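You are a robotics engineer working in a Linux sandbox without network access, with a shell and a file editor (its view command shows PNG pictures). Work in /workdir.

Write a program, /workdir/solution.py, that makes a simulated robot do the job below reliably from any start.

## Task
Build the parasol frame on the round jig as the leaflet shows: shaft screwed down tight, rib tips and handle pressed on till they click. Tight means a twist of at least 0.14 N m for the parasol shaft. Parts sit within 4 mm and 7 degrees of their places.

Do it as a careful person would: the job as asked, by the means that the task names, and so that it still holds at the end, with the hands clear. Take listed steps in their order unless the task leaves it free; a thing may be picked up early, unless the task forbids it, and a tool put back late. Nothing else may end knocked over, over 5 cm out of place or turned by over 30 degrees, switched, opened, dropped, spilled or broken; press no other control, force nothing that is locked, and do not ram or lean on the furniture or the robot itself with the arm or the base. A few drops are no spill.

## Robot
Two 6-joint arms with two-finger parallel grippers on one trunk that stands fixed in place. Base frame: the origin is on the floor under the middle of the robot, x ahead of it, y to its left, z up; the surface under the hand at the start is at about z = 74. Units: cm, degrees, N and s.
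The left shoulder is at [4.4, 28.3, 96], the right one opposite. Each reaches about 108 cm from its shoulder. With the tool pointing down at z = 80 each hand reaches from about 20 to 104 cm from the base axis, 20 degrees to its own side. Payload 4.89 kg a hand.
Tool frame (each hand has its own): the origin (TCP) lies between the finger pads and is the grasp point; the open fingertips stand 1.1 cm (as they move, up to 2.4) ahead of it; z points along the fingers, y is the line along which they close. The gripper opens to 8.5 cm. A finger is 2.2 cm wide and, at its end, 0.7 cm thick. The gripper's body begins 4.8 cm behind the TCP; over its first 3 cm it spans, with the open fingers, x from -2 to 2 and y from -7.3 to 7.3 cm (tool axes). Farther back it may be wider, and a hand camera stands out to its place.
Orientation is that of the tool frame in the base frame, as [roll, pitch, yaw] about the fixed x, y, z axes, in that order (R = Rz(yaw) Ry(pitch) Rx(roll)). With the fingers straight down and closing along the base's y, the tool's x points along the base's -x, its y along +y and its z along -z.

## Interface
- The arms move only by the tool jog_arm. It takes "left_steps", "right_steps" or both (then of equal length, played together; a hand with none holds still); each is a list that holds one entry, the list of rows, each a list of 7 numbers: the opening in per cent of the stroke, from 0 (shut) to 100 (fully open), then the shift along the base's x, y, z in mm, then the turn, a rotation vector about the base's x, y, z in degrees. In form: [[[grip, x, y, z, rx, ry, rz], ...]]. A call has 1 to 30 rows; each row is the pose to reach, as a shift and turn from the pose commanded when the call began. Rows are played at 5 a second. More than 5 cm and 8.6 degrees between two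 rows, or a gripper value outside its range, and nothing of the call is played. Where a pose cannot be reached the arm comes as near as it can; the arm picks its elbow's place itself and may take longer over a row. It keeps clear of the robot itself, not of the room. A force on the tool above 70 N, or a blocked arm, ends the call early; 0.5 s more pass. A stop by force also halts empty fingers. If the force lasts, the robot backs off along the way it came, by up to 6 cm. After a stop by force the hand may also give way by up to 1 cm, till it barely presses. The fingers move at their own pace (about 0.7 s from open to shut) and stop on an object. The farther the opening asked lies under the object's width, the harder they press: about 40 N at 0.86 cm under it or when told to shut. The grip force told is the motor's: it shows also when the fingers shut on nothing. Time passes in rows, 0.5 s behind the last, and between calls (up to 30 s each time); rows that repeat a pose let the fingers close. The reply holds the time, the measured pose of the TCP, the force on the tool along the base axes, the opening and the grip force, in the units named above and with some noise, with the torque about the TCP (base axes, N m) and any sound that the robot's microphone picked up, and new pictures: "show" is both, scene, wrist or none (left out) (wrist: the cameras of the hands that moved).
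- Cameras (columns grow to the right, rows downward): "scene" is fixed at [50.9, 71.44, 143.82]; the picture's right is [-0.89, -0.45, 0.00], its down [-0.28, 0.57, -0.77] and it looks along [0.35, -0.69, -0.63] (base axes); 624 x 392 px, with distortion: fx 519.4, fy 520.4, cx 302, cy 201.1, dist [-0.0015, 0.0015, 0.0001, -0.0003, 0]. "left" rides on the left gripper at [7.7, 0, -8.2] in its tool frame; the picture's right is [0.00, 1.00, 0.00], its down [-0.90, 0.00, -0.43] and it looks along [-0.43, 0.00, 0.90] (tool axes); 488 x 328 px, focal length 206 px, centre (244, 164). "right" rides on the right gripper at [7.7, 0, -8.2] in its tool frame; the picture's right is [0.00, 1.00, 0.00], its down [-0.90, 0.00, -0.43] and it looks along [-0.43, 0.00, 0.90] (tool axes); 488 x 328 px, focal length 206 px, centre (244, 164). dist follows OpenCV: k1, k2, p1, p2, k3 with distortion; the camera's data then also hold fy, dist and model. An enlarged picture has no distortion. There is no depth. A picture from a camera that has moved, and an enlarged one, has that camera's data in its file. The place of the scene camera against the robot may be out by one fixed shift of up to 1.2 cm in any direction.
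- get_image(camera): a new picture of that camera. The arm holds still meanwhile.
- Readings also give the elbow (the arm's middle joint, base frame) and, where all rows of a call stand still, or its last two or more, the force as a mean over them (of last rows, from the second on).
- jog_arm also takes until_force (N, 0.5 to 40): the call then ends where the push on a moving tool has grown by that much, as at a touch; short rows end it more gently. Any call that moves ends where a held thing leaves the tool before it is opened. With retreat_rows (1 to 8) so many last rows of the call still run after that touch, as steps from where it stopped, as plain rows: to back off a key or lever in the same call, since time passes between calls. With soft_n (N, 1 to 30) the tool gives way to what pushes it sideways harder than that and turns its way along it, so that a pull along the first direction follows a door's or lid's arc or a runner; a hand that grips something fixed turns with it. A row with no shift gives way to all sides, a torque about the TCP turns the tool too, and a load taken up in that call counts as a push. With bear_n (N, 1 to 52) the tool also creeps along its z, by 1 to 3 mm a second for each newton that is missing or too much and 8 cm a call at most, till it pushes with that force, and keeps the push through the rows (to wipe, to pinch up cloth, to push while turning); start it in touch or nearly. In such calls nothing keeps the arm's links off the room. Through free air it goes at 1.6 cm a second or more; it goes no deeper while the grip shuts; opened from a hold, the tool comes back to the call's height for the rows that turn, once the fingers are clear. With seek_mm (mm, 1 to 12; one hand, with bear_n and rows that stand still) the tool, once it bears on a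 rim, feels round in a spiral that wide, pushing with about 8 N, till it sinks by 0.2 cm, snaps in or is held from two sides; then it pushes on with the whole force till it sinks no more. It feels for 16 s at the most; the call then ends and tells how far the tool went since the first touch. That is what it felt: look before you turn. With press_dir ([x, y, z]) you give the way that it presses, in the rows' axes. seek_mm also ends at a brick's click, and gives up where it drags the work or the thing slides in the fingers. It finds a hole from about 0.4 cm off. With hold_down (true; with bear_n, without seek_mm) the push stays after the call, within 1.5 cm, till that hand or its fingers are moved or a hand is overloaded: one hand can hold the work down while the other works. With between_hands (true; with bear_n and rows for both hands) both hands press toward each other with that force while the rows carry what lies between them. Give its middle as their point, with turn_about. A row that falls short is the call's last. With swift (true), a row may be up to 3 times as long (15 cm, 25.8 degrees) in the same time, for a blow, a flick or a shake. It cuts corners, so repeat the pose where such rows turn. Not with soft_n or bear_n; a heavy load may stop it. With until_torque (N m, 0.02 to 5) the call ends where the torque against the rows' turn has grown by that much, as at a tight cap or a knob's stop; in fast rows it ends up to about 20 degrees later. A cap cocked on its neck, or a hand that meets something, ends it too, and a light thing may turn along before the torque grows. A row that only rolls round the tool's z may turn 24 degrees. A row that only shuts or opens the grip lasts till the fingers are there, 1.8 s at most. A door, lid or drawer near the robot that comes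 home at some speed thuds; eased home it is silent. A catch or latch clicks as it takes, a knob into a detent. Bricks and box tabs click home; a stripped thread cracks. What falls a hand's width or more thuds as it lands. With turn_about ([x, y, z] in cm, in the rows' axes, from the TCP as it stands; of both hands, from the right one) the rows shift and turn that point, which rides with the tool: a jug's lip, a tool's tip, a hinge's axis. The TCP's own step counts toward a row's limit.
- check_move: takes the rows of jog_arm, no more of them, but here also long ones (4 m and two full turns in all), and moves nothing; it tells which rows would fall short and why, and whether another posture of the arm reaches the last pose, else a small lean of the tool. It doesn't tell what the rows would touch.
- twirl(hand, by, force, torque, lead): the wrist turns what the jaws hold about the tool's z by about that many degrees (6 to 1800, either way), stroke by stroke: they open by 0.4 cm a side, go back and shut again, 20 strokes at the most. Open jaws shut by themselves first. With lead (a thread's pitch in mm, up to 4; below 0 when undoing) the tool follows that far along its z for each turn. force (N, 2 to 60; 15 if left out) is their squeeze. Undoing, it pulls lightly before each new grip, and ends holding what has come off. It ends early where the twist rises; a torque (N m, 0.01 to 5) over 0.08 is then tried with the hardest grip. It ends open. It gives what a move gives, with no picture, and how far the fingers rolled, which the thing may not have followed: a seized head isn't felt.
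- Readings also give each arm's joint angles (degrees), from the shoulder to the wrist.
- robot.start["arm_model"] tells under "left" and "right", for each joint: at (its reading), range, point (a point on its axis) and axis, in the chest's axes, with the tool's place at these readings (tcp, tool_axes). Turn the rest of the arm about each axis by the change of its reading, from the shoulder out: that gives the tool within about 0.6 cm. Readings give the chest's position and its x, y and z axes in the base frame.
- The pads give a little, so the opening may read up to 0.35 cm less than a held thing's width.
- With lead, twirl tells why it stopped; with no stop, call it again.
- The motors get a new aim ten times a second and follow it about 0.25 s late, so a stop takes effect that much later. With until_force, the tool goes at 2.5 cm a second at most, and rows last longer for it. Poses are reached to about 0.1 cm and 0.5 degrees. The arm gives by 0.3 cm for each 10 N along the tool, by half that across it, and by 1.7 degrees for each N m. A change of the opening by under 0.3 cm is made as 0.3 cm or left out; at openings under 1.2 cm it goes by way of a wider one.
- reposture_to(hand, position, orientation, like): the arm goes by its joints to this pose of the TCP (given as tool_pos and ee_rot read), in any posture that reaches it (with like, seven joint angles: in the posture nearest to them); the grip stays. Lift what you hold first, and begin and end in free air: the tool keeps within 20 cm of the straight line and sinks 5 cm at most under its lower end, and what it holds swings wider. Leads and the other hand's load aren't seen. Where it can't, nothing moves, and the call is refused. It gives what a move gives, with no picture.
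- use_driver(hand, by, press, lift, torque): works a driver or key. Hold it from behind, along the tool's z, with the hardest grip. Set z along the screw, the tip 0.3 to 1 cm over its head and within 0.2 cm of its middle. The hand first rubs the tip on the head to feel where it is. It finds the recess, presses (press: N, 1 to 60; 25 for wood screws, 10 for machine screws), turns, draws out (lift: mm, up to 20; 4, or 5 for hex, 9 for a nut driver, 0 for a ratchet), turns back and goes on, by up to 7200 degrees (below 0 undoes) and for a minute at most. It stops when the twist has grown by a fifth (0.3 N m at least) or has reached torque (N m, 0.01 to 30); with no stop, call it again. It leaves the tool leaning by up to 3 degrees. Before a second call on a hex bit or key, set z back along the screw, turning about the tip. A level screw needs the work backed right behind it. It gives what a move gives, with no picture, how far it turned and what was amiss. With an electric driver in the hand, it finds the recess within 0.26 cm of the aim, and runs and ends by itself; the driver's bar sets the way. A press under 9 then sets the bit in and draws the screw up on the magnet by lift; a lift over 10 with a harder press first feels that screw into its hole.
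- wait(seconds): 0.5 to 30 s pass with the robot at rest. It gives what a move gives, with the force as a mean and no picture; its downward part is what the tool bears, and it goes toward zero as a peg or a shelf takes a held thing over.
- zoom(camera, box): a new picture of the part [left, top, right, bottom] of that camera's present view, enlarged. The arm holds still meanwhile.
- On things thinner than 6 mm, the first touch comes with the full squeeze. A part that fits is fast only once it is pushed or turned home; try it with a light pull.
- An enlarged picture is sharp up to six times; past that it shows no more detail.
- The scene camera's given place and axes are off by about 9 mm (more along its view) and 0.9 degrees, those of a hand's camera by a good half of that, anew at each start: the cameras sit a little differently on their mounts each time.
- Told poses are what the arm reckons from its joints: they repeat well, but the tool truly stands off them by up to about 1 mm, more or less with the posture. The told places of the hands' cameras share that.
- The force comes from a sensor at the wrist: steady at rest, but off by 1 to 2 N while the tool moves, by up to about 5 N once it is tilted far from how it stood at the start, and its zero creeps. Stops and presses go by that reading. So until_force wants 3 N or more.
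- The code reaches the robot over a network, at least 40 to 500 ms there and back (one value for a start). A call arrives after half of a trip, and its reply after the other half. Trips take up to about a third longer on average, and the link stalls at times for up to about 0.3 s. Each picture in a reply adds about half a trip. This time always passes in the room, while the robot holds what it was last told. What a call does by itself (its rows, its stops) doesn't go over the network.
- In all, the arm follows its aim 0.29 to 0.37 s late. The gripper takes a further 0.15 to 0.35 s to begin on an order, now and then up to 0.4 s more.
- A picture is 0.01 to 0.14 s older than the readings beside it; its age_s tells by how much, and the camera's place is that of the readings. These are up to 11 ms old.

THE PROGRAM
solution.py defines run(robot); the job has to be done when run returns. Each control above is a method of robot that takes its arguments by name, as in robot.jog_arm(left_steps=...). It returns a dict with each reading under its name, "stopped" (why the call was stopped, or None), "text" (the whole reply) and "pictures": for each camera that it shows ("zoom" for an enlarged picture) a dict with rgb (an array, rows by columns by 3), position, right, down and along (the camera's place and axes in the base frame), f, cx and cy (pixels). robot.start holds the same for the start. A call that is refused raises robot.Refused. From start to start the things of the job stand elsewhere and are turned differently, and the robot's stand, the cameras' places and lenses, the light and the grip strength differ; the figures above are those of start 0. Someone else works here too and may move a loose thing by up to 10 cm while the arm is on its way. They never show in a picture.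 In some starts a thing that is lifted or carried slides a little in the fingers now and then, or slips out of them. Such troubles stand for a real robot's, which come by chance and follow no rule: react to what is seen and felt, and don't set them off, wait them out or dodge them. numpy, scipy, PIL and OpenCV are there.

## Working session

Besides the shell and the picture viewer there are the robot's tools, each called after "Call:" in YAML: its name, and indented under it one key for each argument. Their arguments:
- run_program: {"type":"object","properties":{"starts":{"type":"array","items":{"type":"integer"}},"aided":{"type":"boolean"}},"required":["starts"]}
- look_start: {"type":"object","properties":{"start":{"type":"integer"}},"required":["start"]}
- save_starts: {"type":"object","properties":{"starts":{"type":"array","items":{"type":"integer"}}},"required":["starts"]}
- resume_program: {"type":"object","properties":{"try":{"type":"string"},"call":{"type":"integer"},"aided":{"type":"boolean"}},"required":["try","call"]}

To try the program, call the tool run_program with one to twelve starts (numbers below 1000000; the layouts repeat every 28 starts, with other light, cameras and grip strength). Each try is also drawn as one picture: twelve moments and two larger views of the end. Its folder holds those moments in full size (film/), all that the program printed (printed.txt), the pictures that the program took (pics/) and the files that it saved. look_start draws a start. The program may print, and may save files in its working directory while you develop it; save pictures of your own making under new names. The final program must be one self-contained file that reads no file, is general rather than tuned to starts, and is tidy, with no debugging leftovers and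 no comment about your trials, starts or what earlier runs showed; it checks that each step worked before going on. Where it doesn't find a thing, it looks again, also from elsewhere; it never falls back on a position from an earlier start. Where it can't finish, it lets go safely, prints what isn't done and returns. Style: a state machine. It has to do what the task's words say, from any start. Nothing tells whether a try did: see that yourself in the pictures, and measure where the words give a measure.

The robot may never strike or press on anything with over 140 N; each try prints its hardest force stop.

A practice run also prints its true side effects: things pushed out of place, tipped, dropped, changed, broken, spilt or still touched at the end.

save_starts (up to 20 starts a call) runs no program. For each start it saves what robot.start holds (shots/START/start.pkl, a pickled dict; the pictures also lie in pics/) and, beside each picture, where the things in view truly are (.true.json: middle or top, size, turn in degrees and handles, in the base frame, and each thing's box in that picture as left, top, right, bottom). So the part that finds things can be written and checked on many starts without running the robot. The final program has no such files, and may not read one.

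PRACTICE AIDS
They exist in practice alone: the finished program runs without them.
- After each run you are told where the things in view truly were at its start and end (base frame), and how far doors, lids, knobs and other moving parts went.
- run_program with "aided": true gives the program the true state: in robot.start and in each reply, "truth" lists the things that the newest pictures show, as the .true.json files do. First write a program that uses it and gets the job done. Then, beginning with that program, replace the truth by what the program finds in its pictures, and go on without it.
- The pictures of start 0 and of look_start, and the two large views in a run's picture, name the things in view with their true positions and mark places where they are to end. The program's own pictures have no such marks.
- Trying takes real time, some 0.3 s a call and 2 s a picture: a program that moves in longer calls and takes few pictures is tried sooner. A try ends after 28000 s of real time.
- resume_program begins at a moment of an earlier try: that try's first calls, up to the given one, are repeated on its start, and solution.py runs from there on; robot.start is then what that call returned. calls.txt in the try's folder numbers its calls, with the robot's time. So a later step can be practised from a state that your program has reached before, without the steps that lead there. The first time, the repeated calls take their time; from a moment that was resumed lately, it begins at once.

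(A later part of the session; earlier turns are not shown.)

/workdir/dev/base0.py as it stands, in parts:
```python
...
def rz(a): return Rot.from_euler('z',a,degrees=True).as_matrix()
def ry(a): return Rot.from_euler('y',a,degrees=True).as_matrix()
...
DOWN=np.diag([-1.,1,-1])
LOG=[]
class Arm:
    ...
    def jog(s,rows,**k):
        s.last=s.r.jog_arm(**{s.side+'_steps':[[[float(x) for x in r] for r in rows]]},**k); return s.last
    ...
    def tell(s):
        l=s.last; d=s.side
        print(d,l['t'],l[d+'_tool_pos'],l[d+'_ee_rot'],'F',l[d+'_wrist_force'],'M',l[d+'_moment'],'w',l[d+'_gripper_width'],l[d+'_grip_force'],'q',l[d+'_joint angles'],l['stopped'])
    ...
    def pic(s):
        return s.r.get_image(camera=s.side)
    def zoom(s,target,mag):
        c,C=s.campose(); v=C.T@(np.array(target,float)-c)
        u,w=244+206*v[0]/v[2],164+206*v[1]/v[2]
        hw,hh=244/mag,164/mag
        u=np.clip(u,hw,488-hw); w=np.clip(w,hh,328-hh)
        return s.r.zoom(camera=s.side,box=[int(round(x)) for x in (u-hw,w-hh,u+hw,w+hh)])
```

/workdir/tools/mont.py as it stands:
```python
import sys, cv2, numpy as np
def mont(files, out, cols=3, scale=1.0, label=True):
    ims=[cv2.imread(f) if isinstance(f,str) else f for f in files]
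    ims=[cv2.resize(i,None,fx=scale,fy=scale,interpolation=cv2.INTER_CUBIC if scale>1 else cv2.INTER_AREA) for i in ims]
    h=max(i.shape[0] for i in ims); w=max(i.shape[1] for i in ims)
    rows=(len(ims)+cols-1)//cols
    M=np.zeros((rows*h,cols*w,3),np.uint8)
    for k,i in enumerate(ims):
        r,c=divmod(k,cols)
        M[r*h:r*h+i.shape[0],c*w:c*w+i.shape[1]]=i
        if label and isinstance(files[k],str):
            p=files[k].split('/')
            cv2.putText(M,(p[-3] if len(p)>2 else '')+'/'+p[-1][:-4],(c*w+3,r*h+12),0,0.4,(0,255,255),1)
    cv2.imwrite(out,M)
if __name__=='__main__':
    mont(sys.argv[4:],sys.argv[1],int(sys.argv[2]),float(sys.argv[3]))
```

```bash
cd /workdir; head -c 4500 runs/003_start0/printed.txt; cat runs/003_start0/calls.txt | cut -c1-200 | head; ls runs/003_start0/pics/*.png | tr '\n' ' '; python3 tools/mont.py tmp/m.png 3 1.3 $(ls runs/003_start0/pics/*.png | tail -n +4 | head -9);  python3 tools/mont.py tmp/m2.png 3 1.3 $(ls runs/003_start0/pics/*.png | tail -n +13)
```

```text
left 1.7 [60.01, 40.01, 104.04] [-179.9, -0.1, 180.0] F [0.1, 0.1, -0.3] M [-0.01, 0.01, 0.0] w 8.51 0.2 q [-12.3, 6.1, 0.0, 98.7, 104.7, 89.9, -12.3] None
right 4.9 [69.49, -12.51, 84.81] [180.0, -15.4, -179.9] F [-0.6, -0.9, -1.1] M [0.11, -0.06, 0.0] w 8.51 0.1 q [12.7, 43.5, 0.0, 70.7, 99.2, 86.7, 12.2] None
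t: 4.9
left_tool_pos: [59.97, 39.96, 103.98]
left_ee_rot: [-180.0, 0.0, 180.0]
left_wrist_force: [-0.5, -0.1, -0.5]
left_moment: [0.0, -0.08, -0.01]
left_gripper_width: 8.51
left_grip_force: 0.1
left_joint angles: [-12.2, 6.0, 0.0, 98.9, 104.9, 90.0, -12.2]
left_elbow: [10.49, 42.29, 138.3]
right_tool_pos: [69.49, -12.51, 84.81]
right_ee_rot: [180.0, -15.4, -179.9]
right_wrist_force: [-0.6, -0.9, -1.1]
right_moment: [0.11, -0.06, 0.0]
right_gripper_width: 8.51
right_grip_force: 0.1
right_joint angles: [12.7, 43.5, 0.0, 70.7, 99.2, 86.7, 12.2]
right_elbow: [34.4, -34.9, 126.81]
right joints allow a turn about the tool's z of: [160.0, -180.0]
chest position: [-0.01, -0.01, 96.01]
chest axes: [[1.0, 0.0, 0.0], [0.0, 1.0, 0.0], [0.0, 0.0, 1.0]]
{'stopped': None, 't': 4.9, 'left_tool_pos': [59.97, 39.96, 103.98], 'left_ee_rot': [-180.0, 0.0, 180.0], 'left_wrist_force': [-0.5, -0.1, -0.5], 'left_moment': [0.0, -0.08, -0.01], 'left_gripper_width': 8.51, 'left_grip_force': 0.1, 'left_joint angles': [-12.2, 6.0, 0.0, 98.9, 104.9, 90.0, -12.2], 'left_elbow': [10.49, 42.29, 138.3], 'right_tool_pos': [69.49, -12.51, 84.81], 'right_ee_rot': [180.0, -15.4, -179.9], 'right_wrist_force': [-0.6, -0.9, -1.1], 'right_moment': [0.11, -0.06, 0.0], 'right_gripper_width': 8.51, 'right_grip_force': 0.1, 'right_joint angles': [12.7, 43.5, 0.0, 70.7, 99.2, 86.7, 12.2], 'right_elbow': [34.4, -34.9, 126.81], "right joints allow a turn about the tool's z of": [160.0, -180.0], 'chest position': [-0.01, -0.01, 96.01], 'chest axes': [[1.0, 0.0, 0.0], [0.0, 1.0, 0.0], [0.0, 0.0, 1.0]], 'pictures': {}}
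dict_keys(['stopped', 'text', 'taken', 'truth', 'pictures']) {'position': array([ 64.2 , -12.57,  94.74]), 'right': array([-0.0024,  1.    , -0.002 ]), 'down': array([0.9844, 0.0027, 0.1761]), 'along': array([ 0.1761, -0.0015, -0.9844]), 'f': 205.9, 'cx': 244.0, 'cy': 164.0, 'age_s': 0.028} taken
dict_keys(['stopped', 'text', '4.00 times; it has an f, cx and cy of its own', 'truth', 'pictures']) {'position': array([ 64.2 , -12.57,  94.75]), 'right': array([-0.0023,  1.    , -0.002 ]), 'down': array([0.9844, 0.0027, 0.1761]), 'along': array([ 0.1761, -0.0016, -0.9844]), 'f': 823.6, 'cx': 240.0, 'cy': 164.0, 'age_s': 0.048} (328, 488, 3)
right 7.3 [59.55, -12.38, 89.79] [180.0, -15.4, -179.9] F [0.1, -0.6, -0.4] M [0.09, 0.02, 0.01] w 8.51 0.3 q [14.8, 29.2, 0.0, 87.1, 101.4, 86.2, 14.2] None
right 10.0 [53.18, -12.47, 80.93] [179.9, 62.1, -179.9] F [-1.4, 1.4, 1.0] M [-0.1, 0.06, -0.23] w 8.51 0.2 q [28.8, 50.8, 0.0, 131.1, 240.8, 115.0, 14.4] None
right 11.9 [57.47, -30.0, 80.45] [179.7, 54.9, 179.7] F [-0.4, 1.9, -0.5] M [-0.17, -0.05, -0.28] w 8.51 0.1 q [-2.5, 47.0, 0.0, 141.4, 243.3, 87.9, -1.3] None
right 14.8 [57.57, -29.93, 102.4] [179.8, 54.9, 179.7] F [-0.6, 1.3, 0.1] M [-0.12, 0.0, -0.2] w 8.51 0.0 q [-2.4, 0.9, 0.0, 139.8, 195.7, 88.1, -1.2] None
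right 17.2 [68.05, -32.04, 85.1] [180.0, -5.5, -179.9] F [0.2, -0.9, -0.3] M [0.12, 0.04, 0.01] w 8.51 0.0 q [-3.1, 30.6, 0.0, 94.4, 119.5, 90.3, -3.1] None
right 19.2 [68.0, -32.03, 103.13] [180.0, -5.5, 180.0] F [-0.1, -0.6, -0.8] M [0.08, -0.01, 0.0] w 8.51 0.1 q [-3.1, 21.0, 0.0, 80.0, 95.6, 90.3, -3.1] None
right 21.7 [78.05, -4.55, 101.76] [-179.7, -13.1, -180.0] F [0.3, -1.2, -0.3] M [0.15, 0.03, -0.02] w 8.51 0.1 q [16.9, 66.3, 0.0, 2.0, 55.7, 86.5, 16.5] None
right 22.7 [78.6, -3.74, 99.69] [179.7, -13.3, -179.9] F [0.3, -0.8, -0.8] M [0.12, 0.05, 0.0] w 8.51 0.1 q [17.2, 68.3, 0.0, 1.2, 56.8, 85.9, 16.6] None
right 23.8 [78.44, -3.84, 100.58] [179.5, -13.0, -179.8] F [0.1, -0.9, -0.5] M [0.13, 0.03, -0.03] w 8.51 0.0 q [17.1, 66.6, 0.0, 3.5, 57.8, 85.8, 16.5] None
right 26.7 [59.98, -36.01, 101.97] [179.7, 0.1, -180.0] F [0.0, -0.1, -0.5] M [0.01, 0.01, 0.0] w 8.51 0.1 q [-8.0, 7.1, 0.0, 100.7, 107.9, 89.7, -8.1] None
left 29.0 [80.6, 26.24, 91.65] [179.8, -15.4, 161.1] F [-0.4, -0.8, 0.1] M [0.08, -0.05, -0.05] w 8.51 0.1 q [3.2, 50.9, 0.0, 46.8, 83.0, 94.3, -15.2] None
left 31.0 [80.67, 41.32, 101.65] [179.9, -15.3, 161.1] F [-0.2, -0.5, 0.3] M [0.02, -0.05, -0.04] w 8.51 0.1 q [-7.6, 46.4, 0.0, 40.7, 73.3, 96.8, -25.7] None
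left 34.4 [87.45, 49.04, 89.43] [179.6, 39.2, 70.7] F [1 1.7 s jog_arm
2 4.9 s jog_arm
3 5.0 s get_image
4 5.1 s zoom
5 7.3 s jog_arm
6 10.0 s jog_arm
7 10.1 s zoom
8 11.9 s jog_arm
9 11.9 s zoom
10 14.8 s jog_arm
runs/003_start0/pics/000_left.png runs/003_start0/pics/000_right.png runs/003_start0/pics/000_scene.png runs/003_start0/pics/003_right.png runs/003_start0/pics/004_zoom.png runs/003_start0/pics/008_zoom.png runs/003_start0/pics/011_zoom.png runs/003_start0/pics/015_right.png runs/003_start0/pics/016_zoom.png runs/003_start0/pics/019_right.png runs/003_start0/pics/022_right.png runs/003_start0/pics/023_zoom.png runs/003_start0/pics/028_left.png runs/003_start0/pics/029_zoom.png runs/003_start0/pics/030_zoom.png runs/003_start0/pics/034_left.png runs/003_start0/pics/035_zoom.png runs/003_start0/pics/036_zoom.png runs/003_start0/pics/037_zoom.png 
```

View /workdir/tmp/m.png

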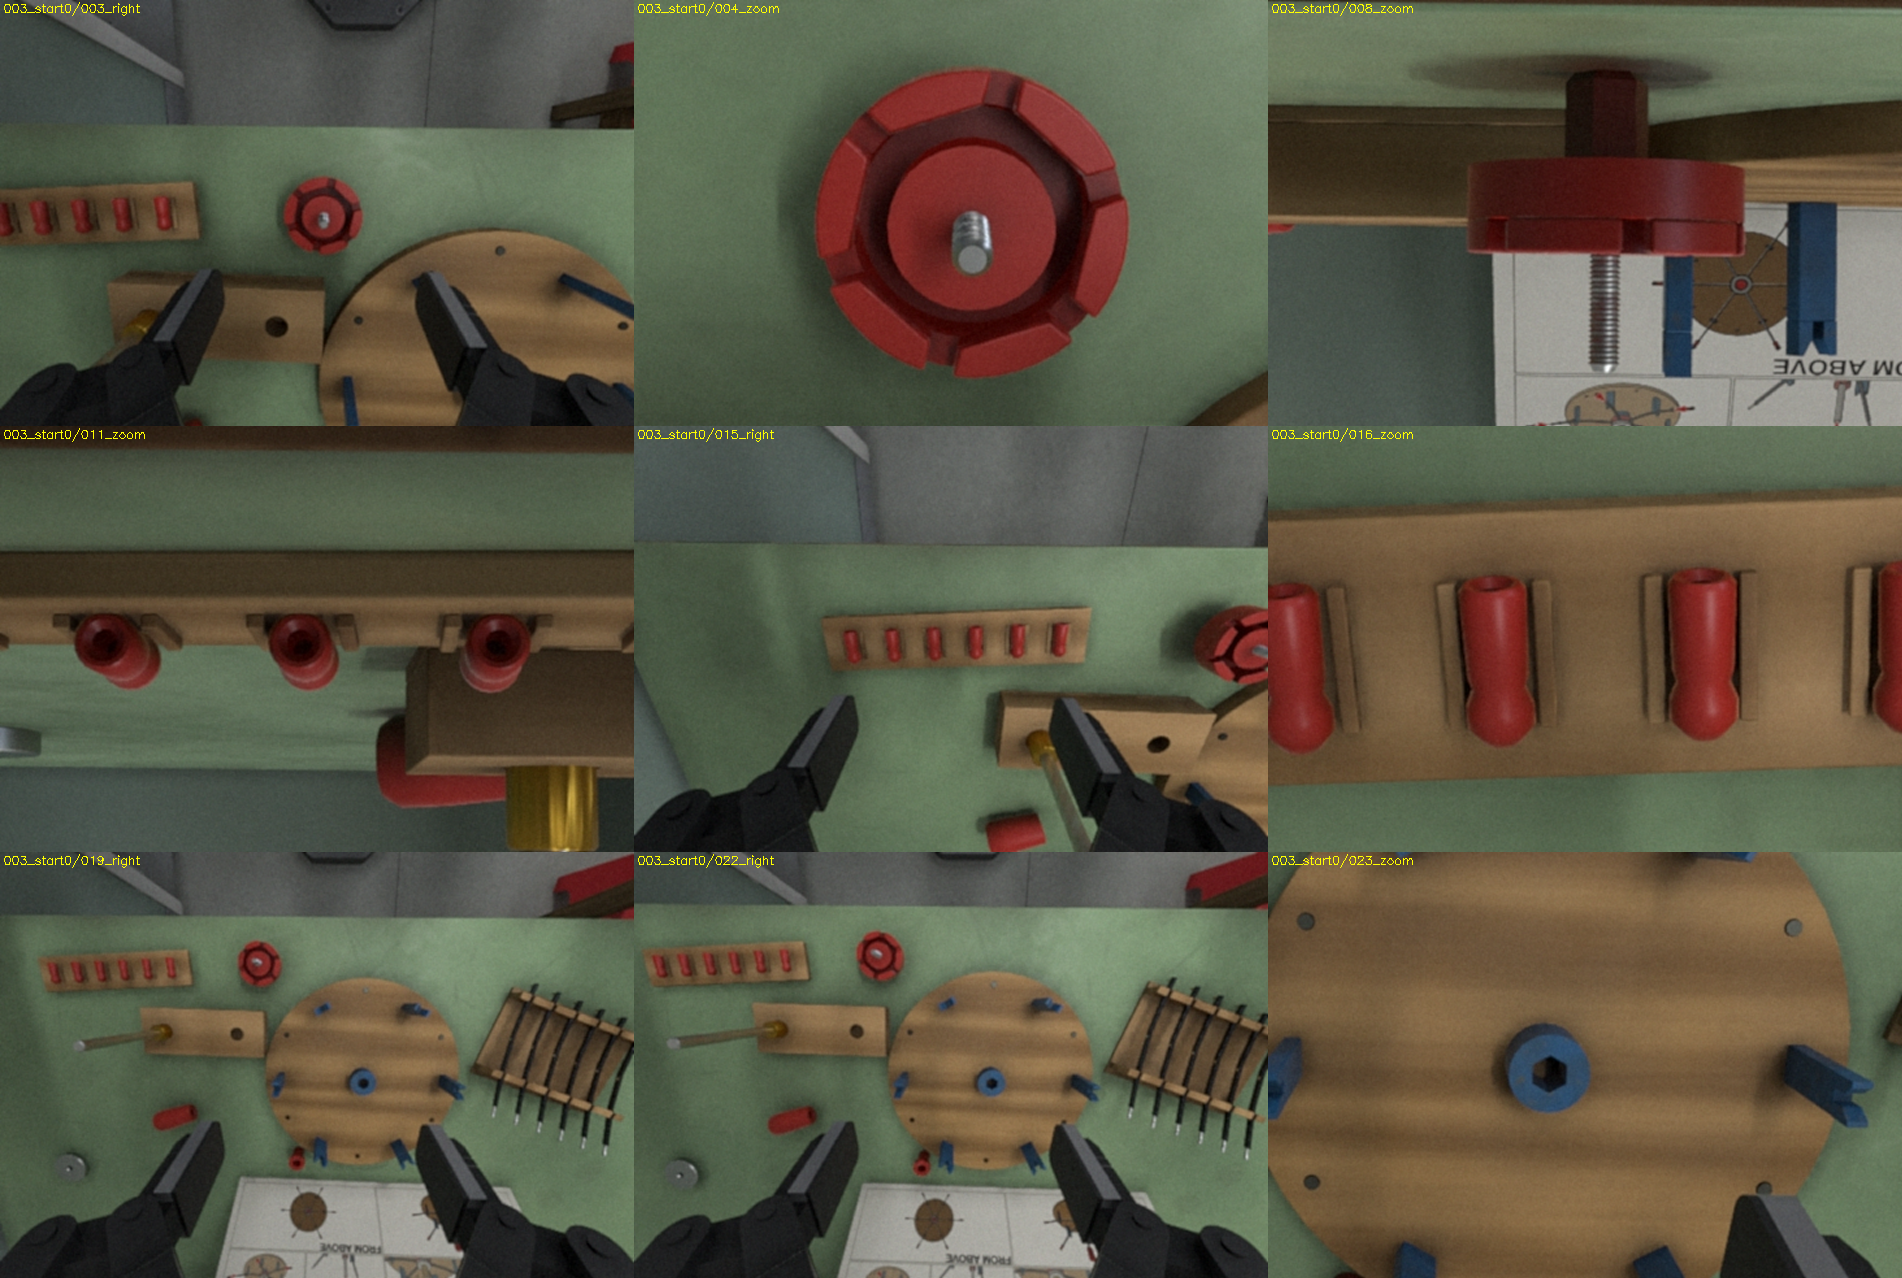

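View /workdir/tmp/m2.png

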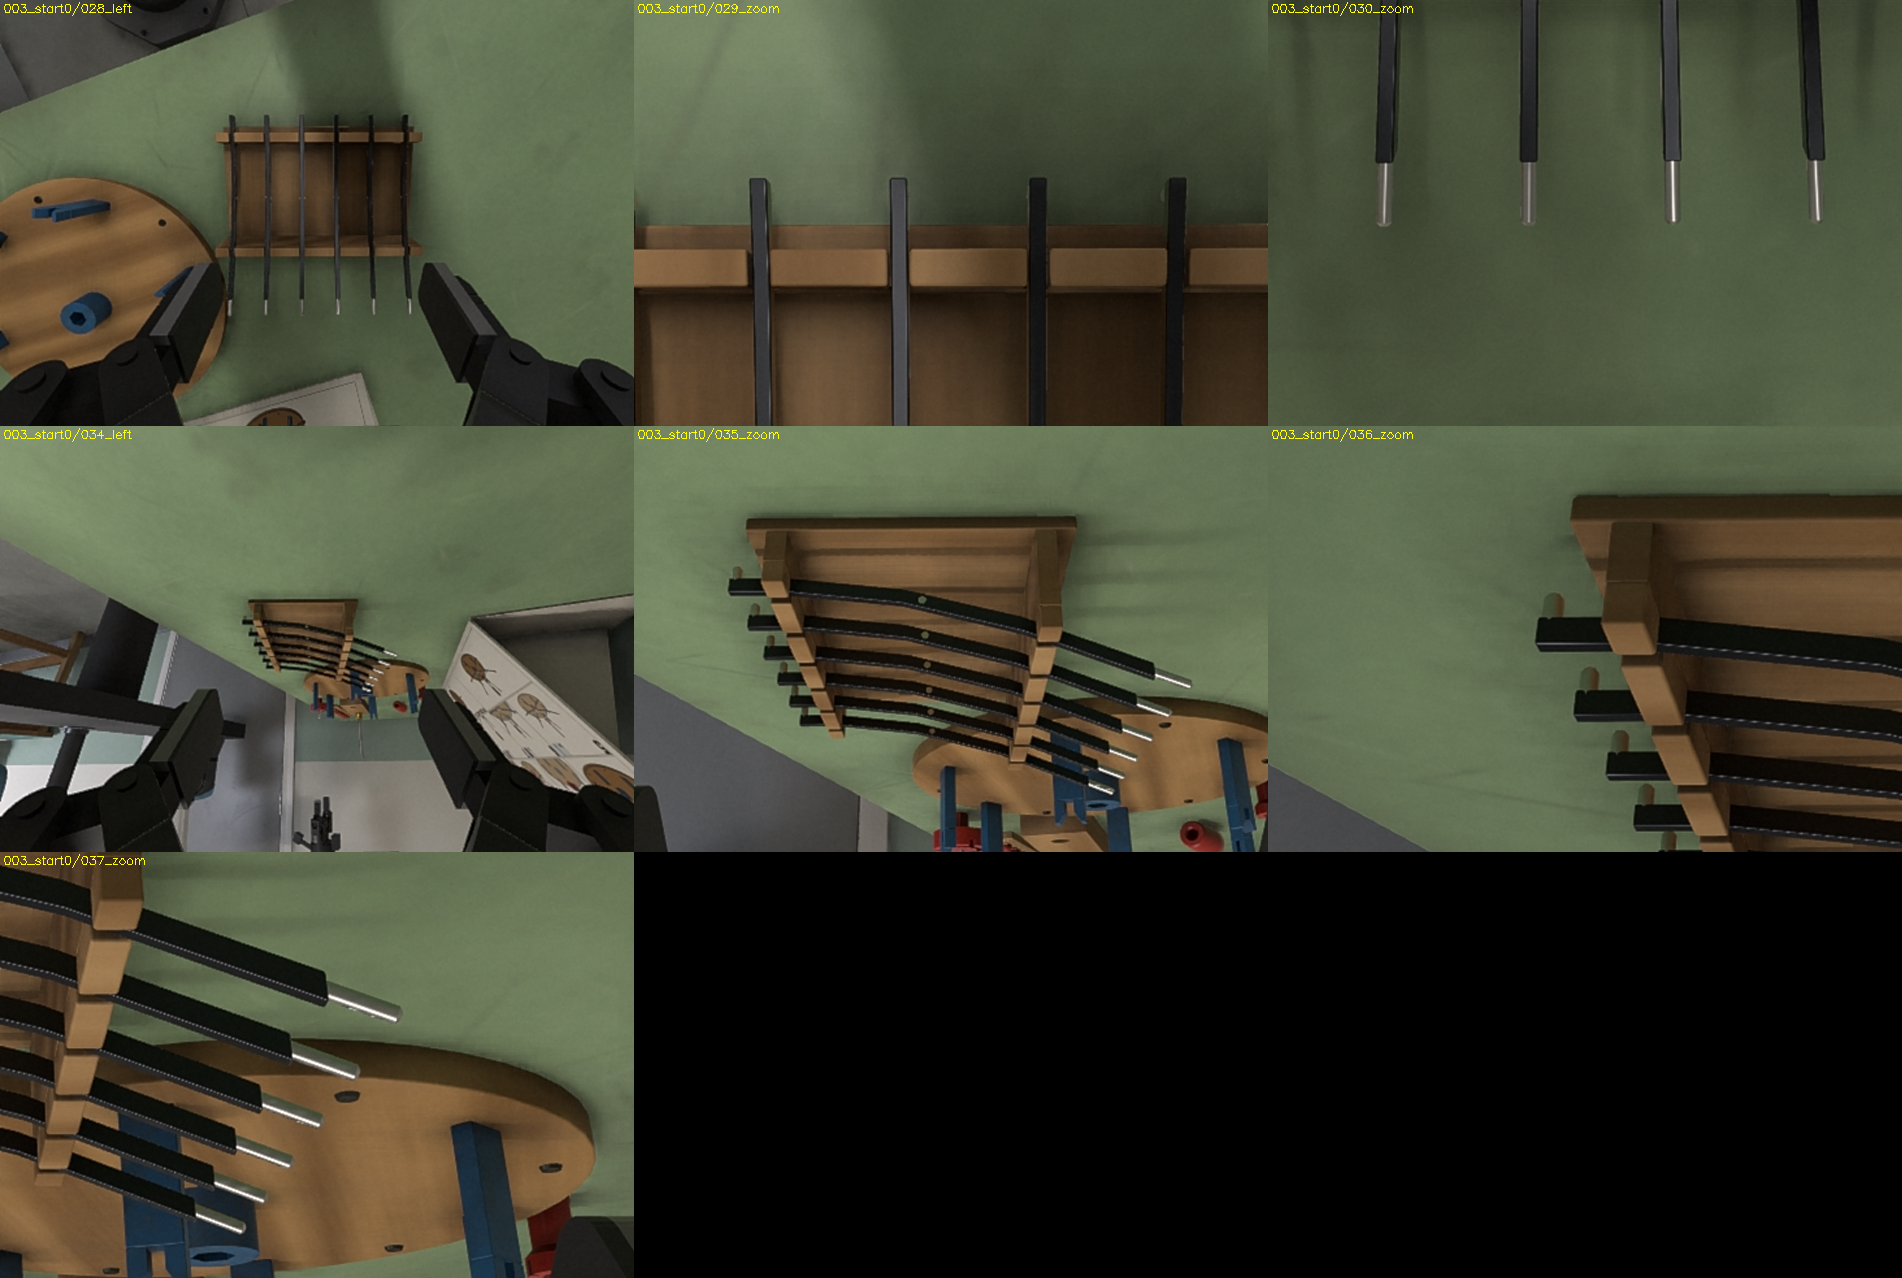

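```bash
cd /workdir; cat > tools/ortho.py <<'E'
import pickle,numpy as np,cv2,sys
sys.path.insert(0,'tools')
from mont import mont
def ortho(pic,z,x0=45,x1=135,y0=-80,y1=60,s=4.4):
    X,Y=np.meshgrid(np.arange(x1,x0,-1/s),np.arange(y1,y0,-1/s),indexing='ij')
    P=np.stack([X,Y,np.full_like(X,z)],-1)-pic['position']
    d=P@pic['along']
    u=pic['cx']+pic['f']*(P@pic['right'])/d; v=pic['cy']+pic.get('fy',pic['f'])*(P@pic['down'])/d
    im=cv2.remap(pic['rgb'][...,::-1].copy(),u.astype('f4'),v.astype('f4'),cv2.INTER_LINEAR)
    for x in range(50,x1,10):
        r=int((x1-x)*s); im[r,::4]=255; cv2.putText(im,str(x),(0,r),0,.35,(0,255,255))
    for y in range(y0,y1,10):
        c=int((y1-y)*s)-1; im[::4,c]=255; cv2.putText(im,str(y),(c,im.shape[0]-2),0,.35,(0,255,255))
    for by in (42,-42): cv2.circle(im,(int((y1-by)*s),int((x1-6)*s)),int(92*s),(255,255,0))
    return im
if __name__=='__main__':
    ims=[]
    for k in range(14):
        p=pickle.load(open('shots/%d/start.pkl'%k,'rb'))
        im=ortho(p['pictures']['scene'],75); cv2.putText(im,str(k),(30,30),0,1,(0,0,255),2); ims.append(im)
    mont(ims,'tmp/m.png',3)
E
python3 tools/ortho.py
```

```text
(no output)
```

View /workdir/tmp/m.png

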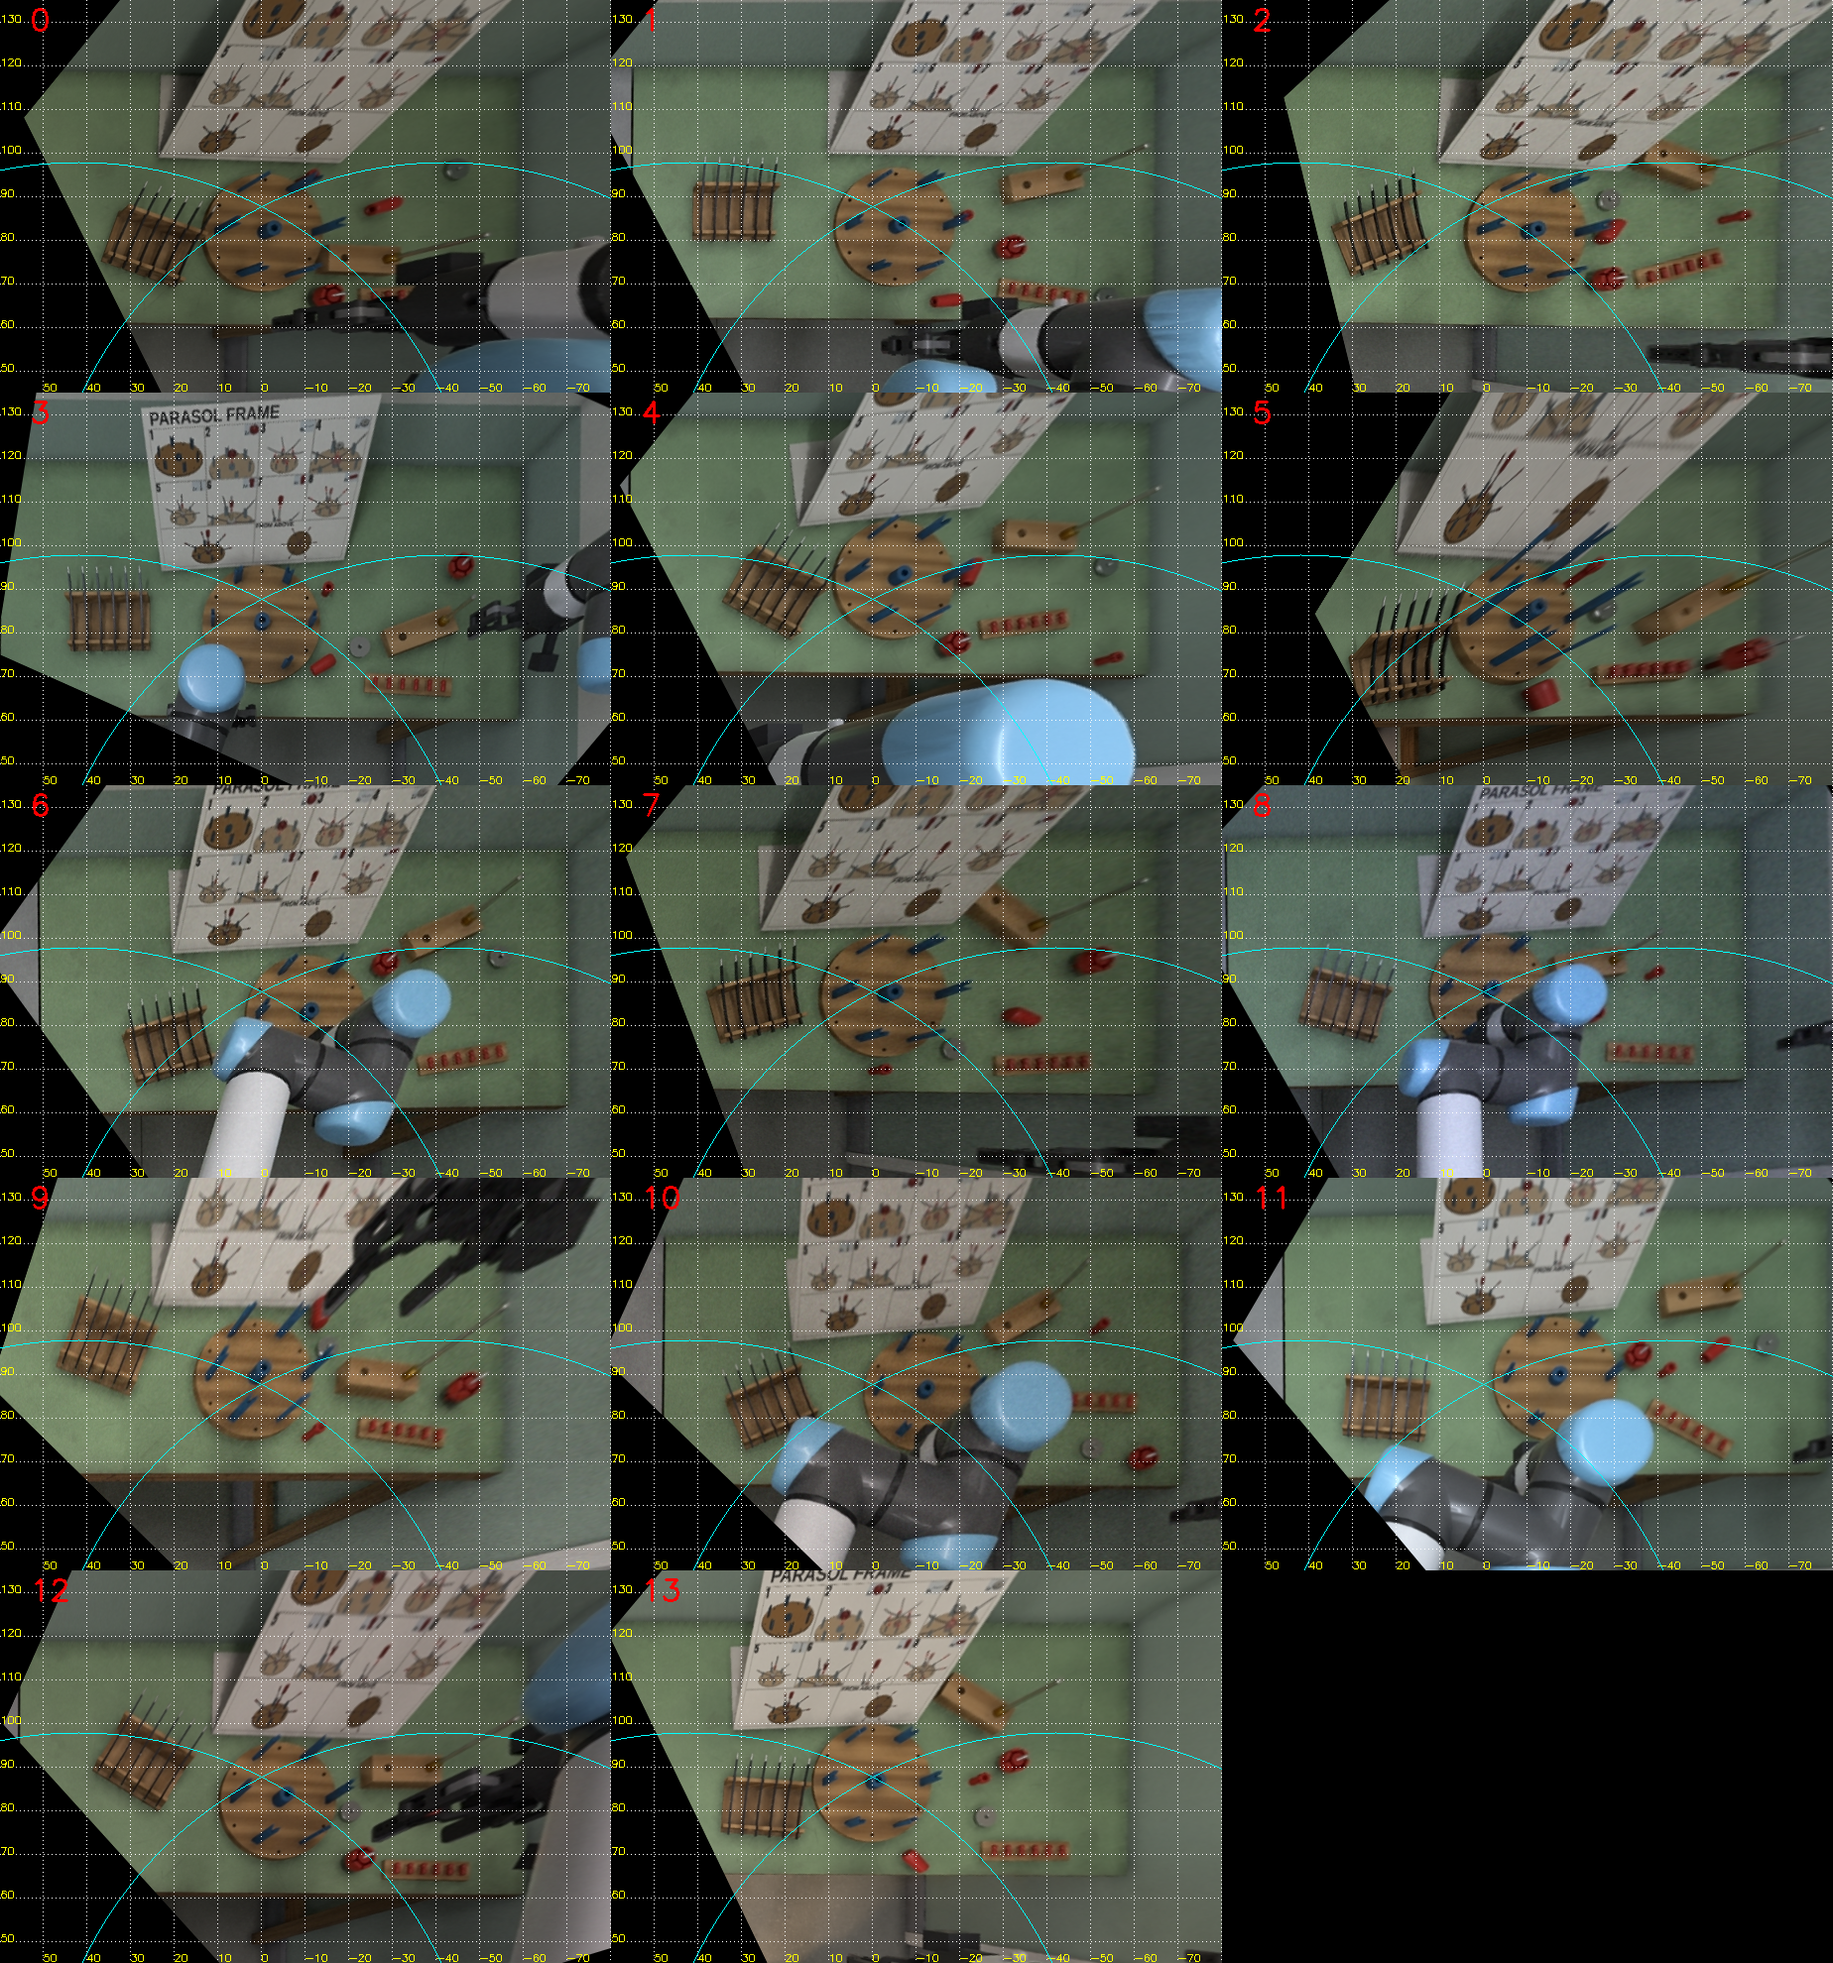

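```bash
cd /workdir; python3 - <<'E'
import pickle,numpy as np
for s in range(14):
    p=pickle.load(open('shots/%d/start.pkl'%s,'rb'))
    print(s,[(c,{k:v for k,v in p['pictures'][c].items() if k in('f','fy','cx','cy','dist')},p['pictures'][c]['rgb'].shape) for c in ('left','right')], p['pictures']['scene'].get('dist'),p['pictures']['scene']['f'])
    for side in ('left','right'):
        m=p['arm_model'][side]; P=np.array(m['point']); A=np.array(m['axis']); n=A[1]
        fl=lambda v:np.linalg.norm(v-(v@n)*n)
        if s<4: print('   ',fl(P[3]-P[1]),fl(P[4]-P[3]),(P[5]-P[0])@n,(P[6]-P[5])@A[5],(np.array(m['tcp'])-P[5])@A[6],(P[3]-P[0])@n,(P[1]-P[0])@n)
E
cat > dev/kin0.py <<'E'
A2,A3,D4,D5,D6=42.5,39.2,13.4,10.0,24.2
LO=np.array([-170,-95,2,-66,-170,-175.]); HI=np.array([170,112,164,273,170,175.])
def fk(s,q):
    q=np.radians(q); B=np.array([6,-42.*s,96]); ps=s*q[0]
    r=np.array([np.cos(ps),np.sin(ps),0]); n=np.array([-r[1],r[0],0]); Z=np.array([0,0,1.])
    d=lambda a:r*np.sin(a)+Z*np.cos(a)
    a=q[1]+q[2]-q[3]+np.pi/2; e=d(a); m=d(a+np.pi/2)
    z=m*np.sin(q[4])+s*n*np.cos(q[4]); x=-e*np.cos(q[5])-np.cross(z,e)*np.sin(s*q[5])
    return B+A2*d(q[1])+A3*d(q[1]+q[2])+s*D4*n+D5*e+D6*z, np.stack([x,np.cross(z,x),z],1)
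def ik(s,p,R):
    z=R[:,2]; W=p-D6*z-np.array([6,-42.*s,96]); ps=np.arctan2(W[1],W[0])-s*np.arcsin(D4/np.hypot(W[0],W[1]))
    r=np.array([np.cos(ps),np.sin(ps),0]); n=np.array([-r[1],r[0],0])
    q5=np.arccos(s*z@n); m=(z-(z@n)*n)/np.sin(q5); e=np.cross(m,n); V=W-D5*e
    u,v=V@r,V[2]; c=(u*u+v*v-A2**2-A3**2)/(2*A2*A3)
    if abs(c)>1: return None
    q3=np.arccos(c); q2=np.arctan2(u,v)-np.arctan2(A3*np.sin(q3),A2+A3*c)
    q4=q2+q3+np.pi/2-np.arctan2(e@r,e[2]); q6=s*np.arctan2(-R[:,0]@np.cross(z,e),-R[:,0]@e)
    q=np.degrees([s*ps,q2,q3,q4,q5,q6])
    return q if (q>LO+3).all() and (q<HI-3).all() else None
def goj(a,q,grip=None):
    s=1 if a.side=='right' else -1
    if grip is not None: a.grip=grip
    q0=np.array(a.last[a.side+'_joint angles'])[[0,1,3,4,5,6]]
    P=[fk(s,q0+(q-q0)*t) for t in np.linspace(0,1,200)]
    K=[]; p0,R0=P[0]
    for i,(p,R) in enumerate(P):
        if i==199 or np.linalg.norm(p-p0)>3.5 or Rot.from_matrix(R@R0.T).magnitude()>np.radians(6.3): K.append((p,R)); p0,R0=p,R
    for i in range(0,len(K),30):
        a.jog([[a.grip,*(10*(p-a.p)),*Rot.from_matrix(R@a.R.T).as_rotvec(degrees=True)] for p,R in K[i:i+30]])
    a.last=a.r.wait(seconds=0.6)
    a.tell()
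CAM=np.array([[0,1,0],[-.9024,0,-.4307],[-.4307,0,.9024]]).T
def view(target,dist,az,pitch,roll):
    C=rz(az)@ry(-pitch)@np.array([[0,1,0],[1,0,0],[0,0,-1.]]).T@rz(roll)
    R=Rot.from_matrix(C@CAM.T).as_matrix()
    return np.array(target)-dist*C[:,2]-R@[7.7,0,-8.2],R
def keep(a,r,tag):
    pic=list(r['pictures'].values())[0]
    LOG.append(dict(pic,tag=tag,side=a.side,read={k:v for k,v in a.last.items() if k not in('pictures','text','truth')}))
E
cat dev/base0.py dev/kin0.py - > solution.py <<'E'
def run(robot):
    L=Arm(robot,'left'); R=Arm(robot,'right')
    rng=np.random.default_rng(1)
    J=np.array([82,0,76.])
    for a,s,o in((R,1,L),(L,-1,R)):
        goj(o,ik(-s,np.array([45,s*33.,105]),DOWN))
        a.last=o.last
        qs=[]
        while len(qs)<24:
            p,Rm=view(J,rng.uniform(20,38),rng.uniform(-180,180),rng.uniform(0,55),rng.uniform(-180,180))
            q=ik(s,p,Rm)
            if q is None or p[2]<90 or p[0]>90 or Rm[2,2]>-.3 or (p+Rm@[7.7,0,-8.2])[2]<93 or q[2]<12 or (s==1 and q[0]<0) or abs(q[4]-90)>55: continue
            qs.append(q)
        qs.sort(key=lambda q:q[5])
        for i,q in enumerate(qs):
            hi=a.last[a.side+'_joint angles']; 
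            goj(a,np.array(hi)[[0,1,3,4,5,6]]-[0,6,0,6,0,0]); goj(a,q-[0,6,0,6,0,0]); goj(a,q)
            print('   fk err',a.p-fk(s,np.array(a.last[a.side+'_joint angles'])[[0,1,3,4,5,6]])[0])
            keep(a,a.pic(),'jig'); keep(a,a.zoom(J+[0,0,1],5),'hub')
        goj(a,np.array(a.last[a.side+'_joint angles'])[[0,1,3,4,5,6]]-[0,10,0,10,0,0])
    pickle.dump(LOG,open('log.pkl','wb'))
E
```

```text
0 [('left', {'f': 205.9, 'cx': 244.0, 'cy': 164.0}, (328, 488, 3)), ('right', {'f': 205.9, 'cx': 244.0, 'cy': 164.0}, (328, 488, 3))] [-0.0015  0.0015  0.0001 -0.0003  0.    ] 519.4
    42.49812621085202 39.193757088412454 -13.401358000000002 9.996162000000002 -24.208223 -0.7016729999999981 -13.799708
    42.50020817179143 39.19696286919831 13.396440000000002 -10.003891000000003 24.207251 0.7040639999999989 13.795367
1 [('left', {'f': 205.9, 'cx': 244.0, 'cy': 164.0}, (328, 488, 3)), ('right', {'f': 205.9, 'cx': 244.0, 'cy': 164.0}, (328, 488, 3))] [-0.0015  0.0015  0.0001 -0.0003  0.    ] 443.0
    42.49905302949686 39.204007428099125 -13.399761 9.996145000000002 -24.205167999999997 -0.6976430000000031 -13.799719999999999
    42.50081185812269 39.19930307066639 13.400337999999998 -9.992305000000004 24.20731 0.697059000000002 13.797336
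2 [('left', {'f': 205.9, 'cx': 244.0, 'cy': 164.0}, (328, 488, 3)), ('right', {'f': 205.9, 'cx': 244.0, 'cy': 164.0}, (328, 488, 3))] [-0.0015  0.0015  0.0001 -0.0003  0.    ] 420.7
    42.500503525674176 39.198900494437 -13.395274999999996 9.994616999999996 -24.212909999999997 -0.7030099999999992 -13.798100000000002
    42.49889706014053 39.20693047096412 13.398140999999999 -10.004467 24.201756 0.6936780000000003 13.804367
3 [('left', {'f': 205.9, 'cx': 244.0, 'cy': 164.0}, (328, 488, 3)), ('right', {'f': 205.9, 'cx': 244.0, 'cy': 164.0}, (328, 488, 3))] [-0.0015  0.0015  0.0001 -0.0003  0.    ] 510.6
    42.49985301992191 39.19554183743743 -13.397540999999997 10.002043000000004 -24.200613999999998 -0.6965210000000023 -13.804461
    42.49900336137639 39.20224737128598 13.402932000000002 -10.004412000000002 24.206557 0.6972079999999993 13.802372
4 [('left', {'f': 205.9, 'cx': 244.0, 'cy': 164.0}, (328, 488, 3)), ('right', {'f': 205.9, 'cx': 244.0, 'cy': 164.0}, (328, 488, 3))] [-0.0015  0.0015  0.0001 -0.0003  0.    ] 534.7
5 [('left', {'f': 205.9, 'cx': 244.0, 'cy': 164.0}, (328, 488, 3)), ('right', {'f': 205.9, 'cx': 244.0, 'cy': 164.0}, (328, 488, 3))] [-0.0015  0.0015  0.0001 -0.0003  0.    ] 499.2
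6 [('left', {'f': 205.9, 'cx': 244.0, 'cy': 164.0}, (328, 488, 3)), ('right', {'f': 205.9, 'cx': 244.0, 'cy': 164.0}, (328, 488, 3))] [-0.0015  0.0015  0.0001 -0.0003  0.    ] 534.7
7 [('left', {'f': 205.9, 'cx': 244.0, 'cy': 164.0}, (328, 488, 3)), ('right', {'f': 205.9, 'cx': 244.0, 'cy': 164.0}, (328, 488, 3))] [-0.0015  0.0015  0.0001 -0.0003  0.    ] 411.9
8 [('left', {'f': 205.9, 'cx': 244.0, 'cy': 164.0}, (328, 488, 3)), ('right', {'f': 205.9, 'cx': 244.0, 'cy': 164.0}, (328, 488, 3))] [-0.0015  0.0015  0.0001 -0.0003  0.    ] 534.7
9 [('left', {'f': 205.9, 'cx': 244.0, 'cy': 164.0}, (328, 488, 3)), ('right', {'f': 205.9, 'cx': 244.0, 'cy': 164.0}, (328, 488, 3))] [-0.0015  0.0015  0.0001 -0.0003  0.    ] 502.8
10 [('left', {'f': 205.9, 'cx': 244.0, 'cy': 164.0}, (328, 488, 3)), ('right', {'f': 205.9, 'cx': 244.0, 'cy': 164.0}, (328, 488, 3))] [-0.0015  0.0015  0.0001 -0.0003  0.    ] 463.4
11 [('left', {'f': 205.9, 'cx': 244.0, 'cy': 164.0}, (328, 488, 3)), ('right', {'f': 205.9, 'cx': 244.0, 'cy': 164.0}, (328, 488, 3))] [-0.0015  0.0015  0.0001 -0.0003  0.    ] 435.1
12 [('left', {'f': 205.9, 'cx': 244.0, 'cy': 164.0}, (328, 488, 3)), ('right', {'f': 205.9, 'cx': 244.0, 'cy': 164.0}, (328, 488, 3))] [-0.0015  0.0015  0.0001 -0.0003  0.    ] 534.7
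13 [('left', {'f': 205.9, 'cx': 244.0, 'cy': 164.0}, (328, 488, 3)), ('right', {'f': 205.9, 'cx': 244.0, 'cy': 164.0}, (328, 488, 3))] [-0.0015  0.0015  0.0001 -0.0003  0.    ] 403.1
```

Call:
run_program:
  starts: [0]
  aided: true

```text
start 0: the program ran to its end; ended at 421 s after 392 calls; force stops 0; side effects: none; picture: runs/004_start0/film.png
truly, at the start (base frame, cm): red crown middle [67.4, -12.4, 76.8], turned -132.0 degrees; parasol rib middle [82.2, 34.0, 78.2], turned -19.0 degrees; parasol rib middle [81.2, 31.0, 78.2], turned -19.0 degrees; parasol rib middle [80.2, 28.1, 78.2], turned -19.0 degrees; parasol rib middle [79.2, 25.2, 78.2], turned -19.0 degrees; parasol rib middle [78.2, 22.2, 78.2], turned -19.0 degrees; parasol rib middle [77.2, 19.3, 78.2], turned -19.0 degrees; keeper disc middle [97.6, -43.8, 74.4], turned -157.0 degrees; red runner middle [94.3, -7.9, 75.6], turned 33.0 degrees; red rib tip middle [67.8, -24.3, 75.2], turned -87.0 degrees; red rib tip middle [67.9, -27.4, 75.2], turned -87.0 degrees; red rib tip middle [68.1, -30.5, 75.2], turned -87.0 degrees; red rib tip middle [68.3, -33.6, 75.2], turned -87.0 degrees; red rib tip middle [68.4, -36.7, 75.2], turned -87.0 degrees; red rib tip middle [68.6, -39.8, 75.2], turned -87.0 degrees; parasol shaft middle [75.8, -25.2, 81.9], turned -91.0 degrees
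truly, at the end (base frame, cm): red crown middle [67.4, -12.4, 76.8], turned -132.0 degrees; parasol rib middle [82.2, 34.0, 78.2], turned -19.0 degrees; parasol rib middle [81.2, 31.0, 78.2], turned -19.0 degrees; parasol rib middle [80.2, 28.1, 78.2], turned -19.0 degrees; parasol rib middle [79.2, 25.2, 78.2], turned -19.0 degrees; parasol rib middle [78.2, 22.2, 78.2], turned -19.0 degrees; parasol rib middle [77.2, 19.3, 78.2], turned -19.0 degrees; keeper disc middle [97.6, -43.8, 74.4], turned -157.0 degrees; red runner middle [94.3, -7.9, 75.6], turned 33.0 degrees; red rib tip middle [67.8, -24.3, 75.2], turned -87.0 degrees; red rib tip middle [67.9, -27.4, 75.2], turned -87.0 degrees; red rib tip middle [68.1, -30.5, 75.2], turned -87.0 degrees; red rib tip middle [68.3, -33.6, 75.2], turned -87.0 degrees; red rib tip middle [68.4, -36.7, 75.2], turned -87.0 degrees; red rib tip middle [68.6, -39.8, 75.2], turned -87.0 degrees; parasol shaft middle [75.8, -25.2, 81.9], turned -91.0 degrees
.51 0.0 q [15.6, 42.6, 0.0, 41.1, 88.7, 73.1, 95.8] None
left 387.0 [80.55, -0.14, 102.06] [-176.8, -16.9, -101.0] F [-1.0, 0.4, 0.1] M [-0.03, -0.12, 0.07] w 8.51 0.1 q [15.8, 49.0, 0.0, 40.2, 94.0, 73.4, 95.9] None
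   fk err [ 0.0467255   0.05358685 -0.09653386]
left 389.7 [77.29, 0.79, 109.43] [-177.0, -17.3, -101.4] F [-0.6, 0.6, -0.1] M [-0.06, -0.1, 0.05] w 8.51 0.0 q [15.7, 43.2, 0.0, 39.8, 87.4, 73.0, 95.4] None
left 392.4 [81.85, 4.13, 100.27] [169.8, -25.0, -76.0] F [-0.7, -0.1, 0.3] M [0.06, -0.1, 0.08] w 8.51 0.0 q [9.9, 48.7, 0.0, 44.6, 93.7, 63.1, 111.7] None
left 395.2 [84.11, 3.83, 92.64] [169.8, -25.0, -76.5] F [-0.7, 0.8, -0.2] M [-0.08, -0.09, 0.1] w 8.51 0.1 q [9.8, 54.8, 0.0, 44.5, 99.3, 63.1, 111.0] None
   fk err [0.05819204 0.02137148 0.05799657]
left 398.0 [81.68, 4.15, 100.12] [169.8, -25.0, -76.5] F [-0.8, 0.6, -1.0] M [-0.1, -0.09, 0.07] w 8.51 0.0 q [9.8, 48.6, 0.0, 44.9, 93.6, 63.1, 111.1] None
left 400.5 [78.95, 7.4, 106.61] [174.2, -33.6, -67.1] F [-0.5, 0.8, -0.4] M [-0.05, -0.08, 0.07] w 8.51 0.0 q [6.4, 33.7, 0.0, 66.3, 112.5, 58.0, 121.2] None
left 403.0 [81.54, 7.01, 99.88] [174.8, -33.1, -67.4] F [-0.9, 0.5, 0.0] M [0.01, -0.11, 0.11] w 8.51 0.1 q [6.7, 39.7, 0.0, 66.3, 118.7, 58.8, 121.3] None
   fk err [-0.02876802  0.00188937 -0.01957411]
left 405.7 [79.0, 7.34, 106.56] [174.8, -33.1, -67.4] F [-0.7, 0.1, -0.6] M [0.02, -0.12, 0.11] w 8.51 0.0 q [6.7, 33.8, 0.0, 66.2, 112.6, 58.8, 121.2] None
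left 408.2 [80.71, 9.89, 98.3] [157.5, -40.3, -46.8] F [-1.5, 0.4, 0.4] M [0.09, -0.17, 0.23] w 8.51 0.0 q [1.5, 38.3, 0.0, 75.8, 126.0, 46.0, 131.0] None
left 410.5 [82.17, 9.83, 91.75] [157.5, -40.3, -46.9] F [-0.6, 1.3, 0.1] M [-0.05, -0.07, 0.11] w 8.51 0.0 q [1.5, 44.4, 0.0, 75.7, 131.9, 46.0, 131.0] None
   fk err [-0.01096342  0.04595731  0.03931768]
left 413.0 [80.72, 9.81, 98.27] [157.5, -40.3, -46.8] F [-0.4, 1.0, -0.5] M [-0.05, -0.08, 0.07] w 8.51 0.1 q [1.5, 38.4, 0.0, 75.7, 126.0, 46.0, 131.1] None
left 416.1 [71.85, 5.55, 105.1] [-178.0, -39.8, -37.4] F [-1.3, 0.8, -0.7] M [-0.02, -0.22, 0.09] w 8.51 0.1 q [14.7, 21.6, 0.0, 95.7, 155.5, 77.6, 162.3] None
left 418.5 [73.78, 5.06, 99.63] [-177.9, -40.1, -37.1] F [-1.3, 0.5, 0.0] M [0.03, -0.18, 0.12] w 8.51 0.1 q [14.7, 27.7, 0.0, 96.0, 162.2, 77.9, 162.7] None
   fk err [-0.00456848 -0.05916541  0.0438776 ]
left 421.2 [70.33, 6.04, 108.45] [-177.9, -40.1, -37.1] F [-0.8, 0.3, -0.8] M [0.02, -0.19, 0.1] w 8.51 0.1 q [14.7, 17.7, 0.0, 96.1, 152.2, 77.8, 162.6] None
```

```bash
cd /workdir; ls runs/004_start0; python3 - <<'E'
import pickle,sys
sys.path.insert(0,'tools')
from mont import mont
L=pickle.load(open('runs/004_start0/log.pkl','rb'))
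mont([l['rgb'][...,::-1] for l in L if l['tag']=='jig'][::3],'tmp/m.png',4)
E
```

```text
calls.txt
film
film.png
log.pkl
pics
printed.txt
solution.py
```

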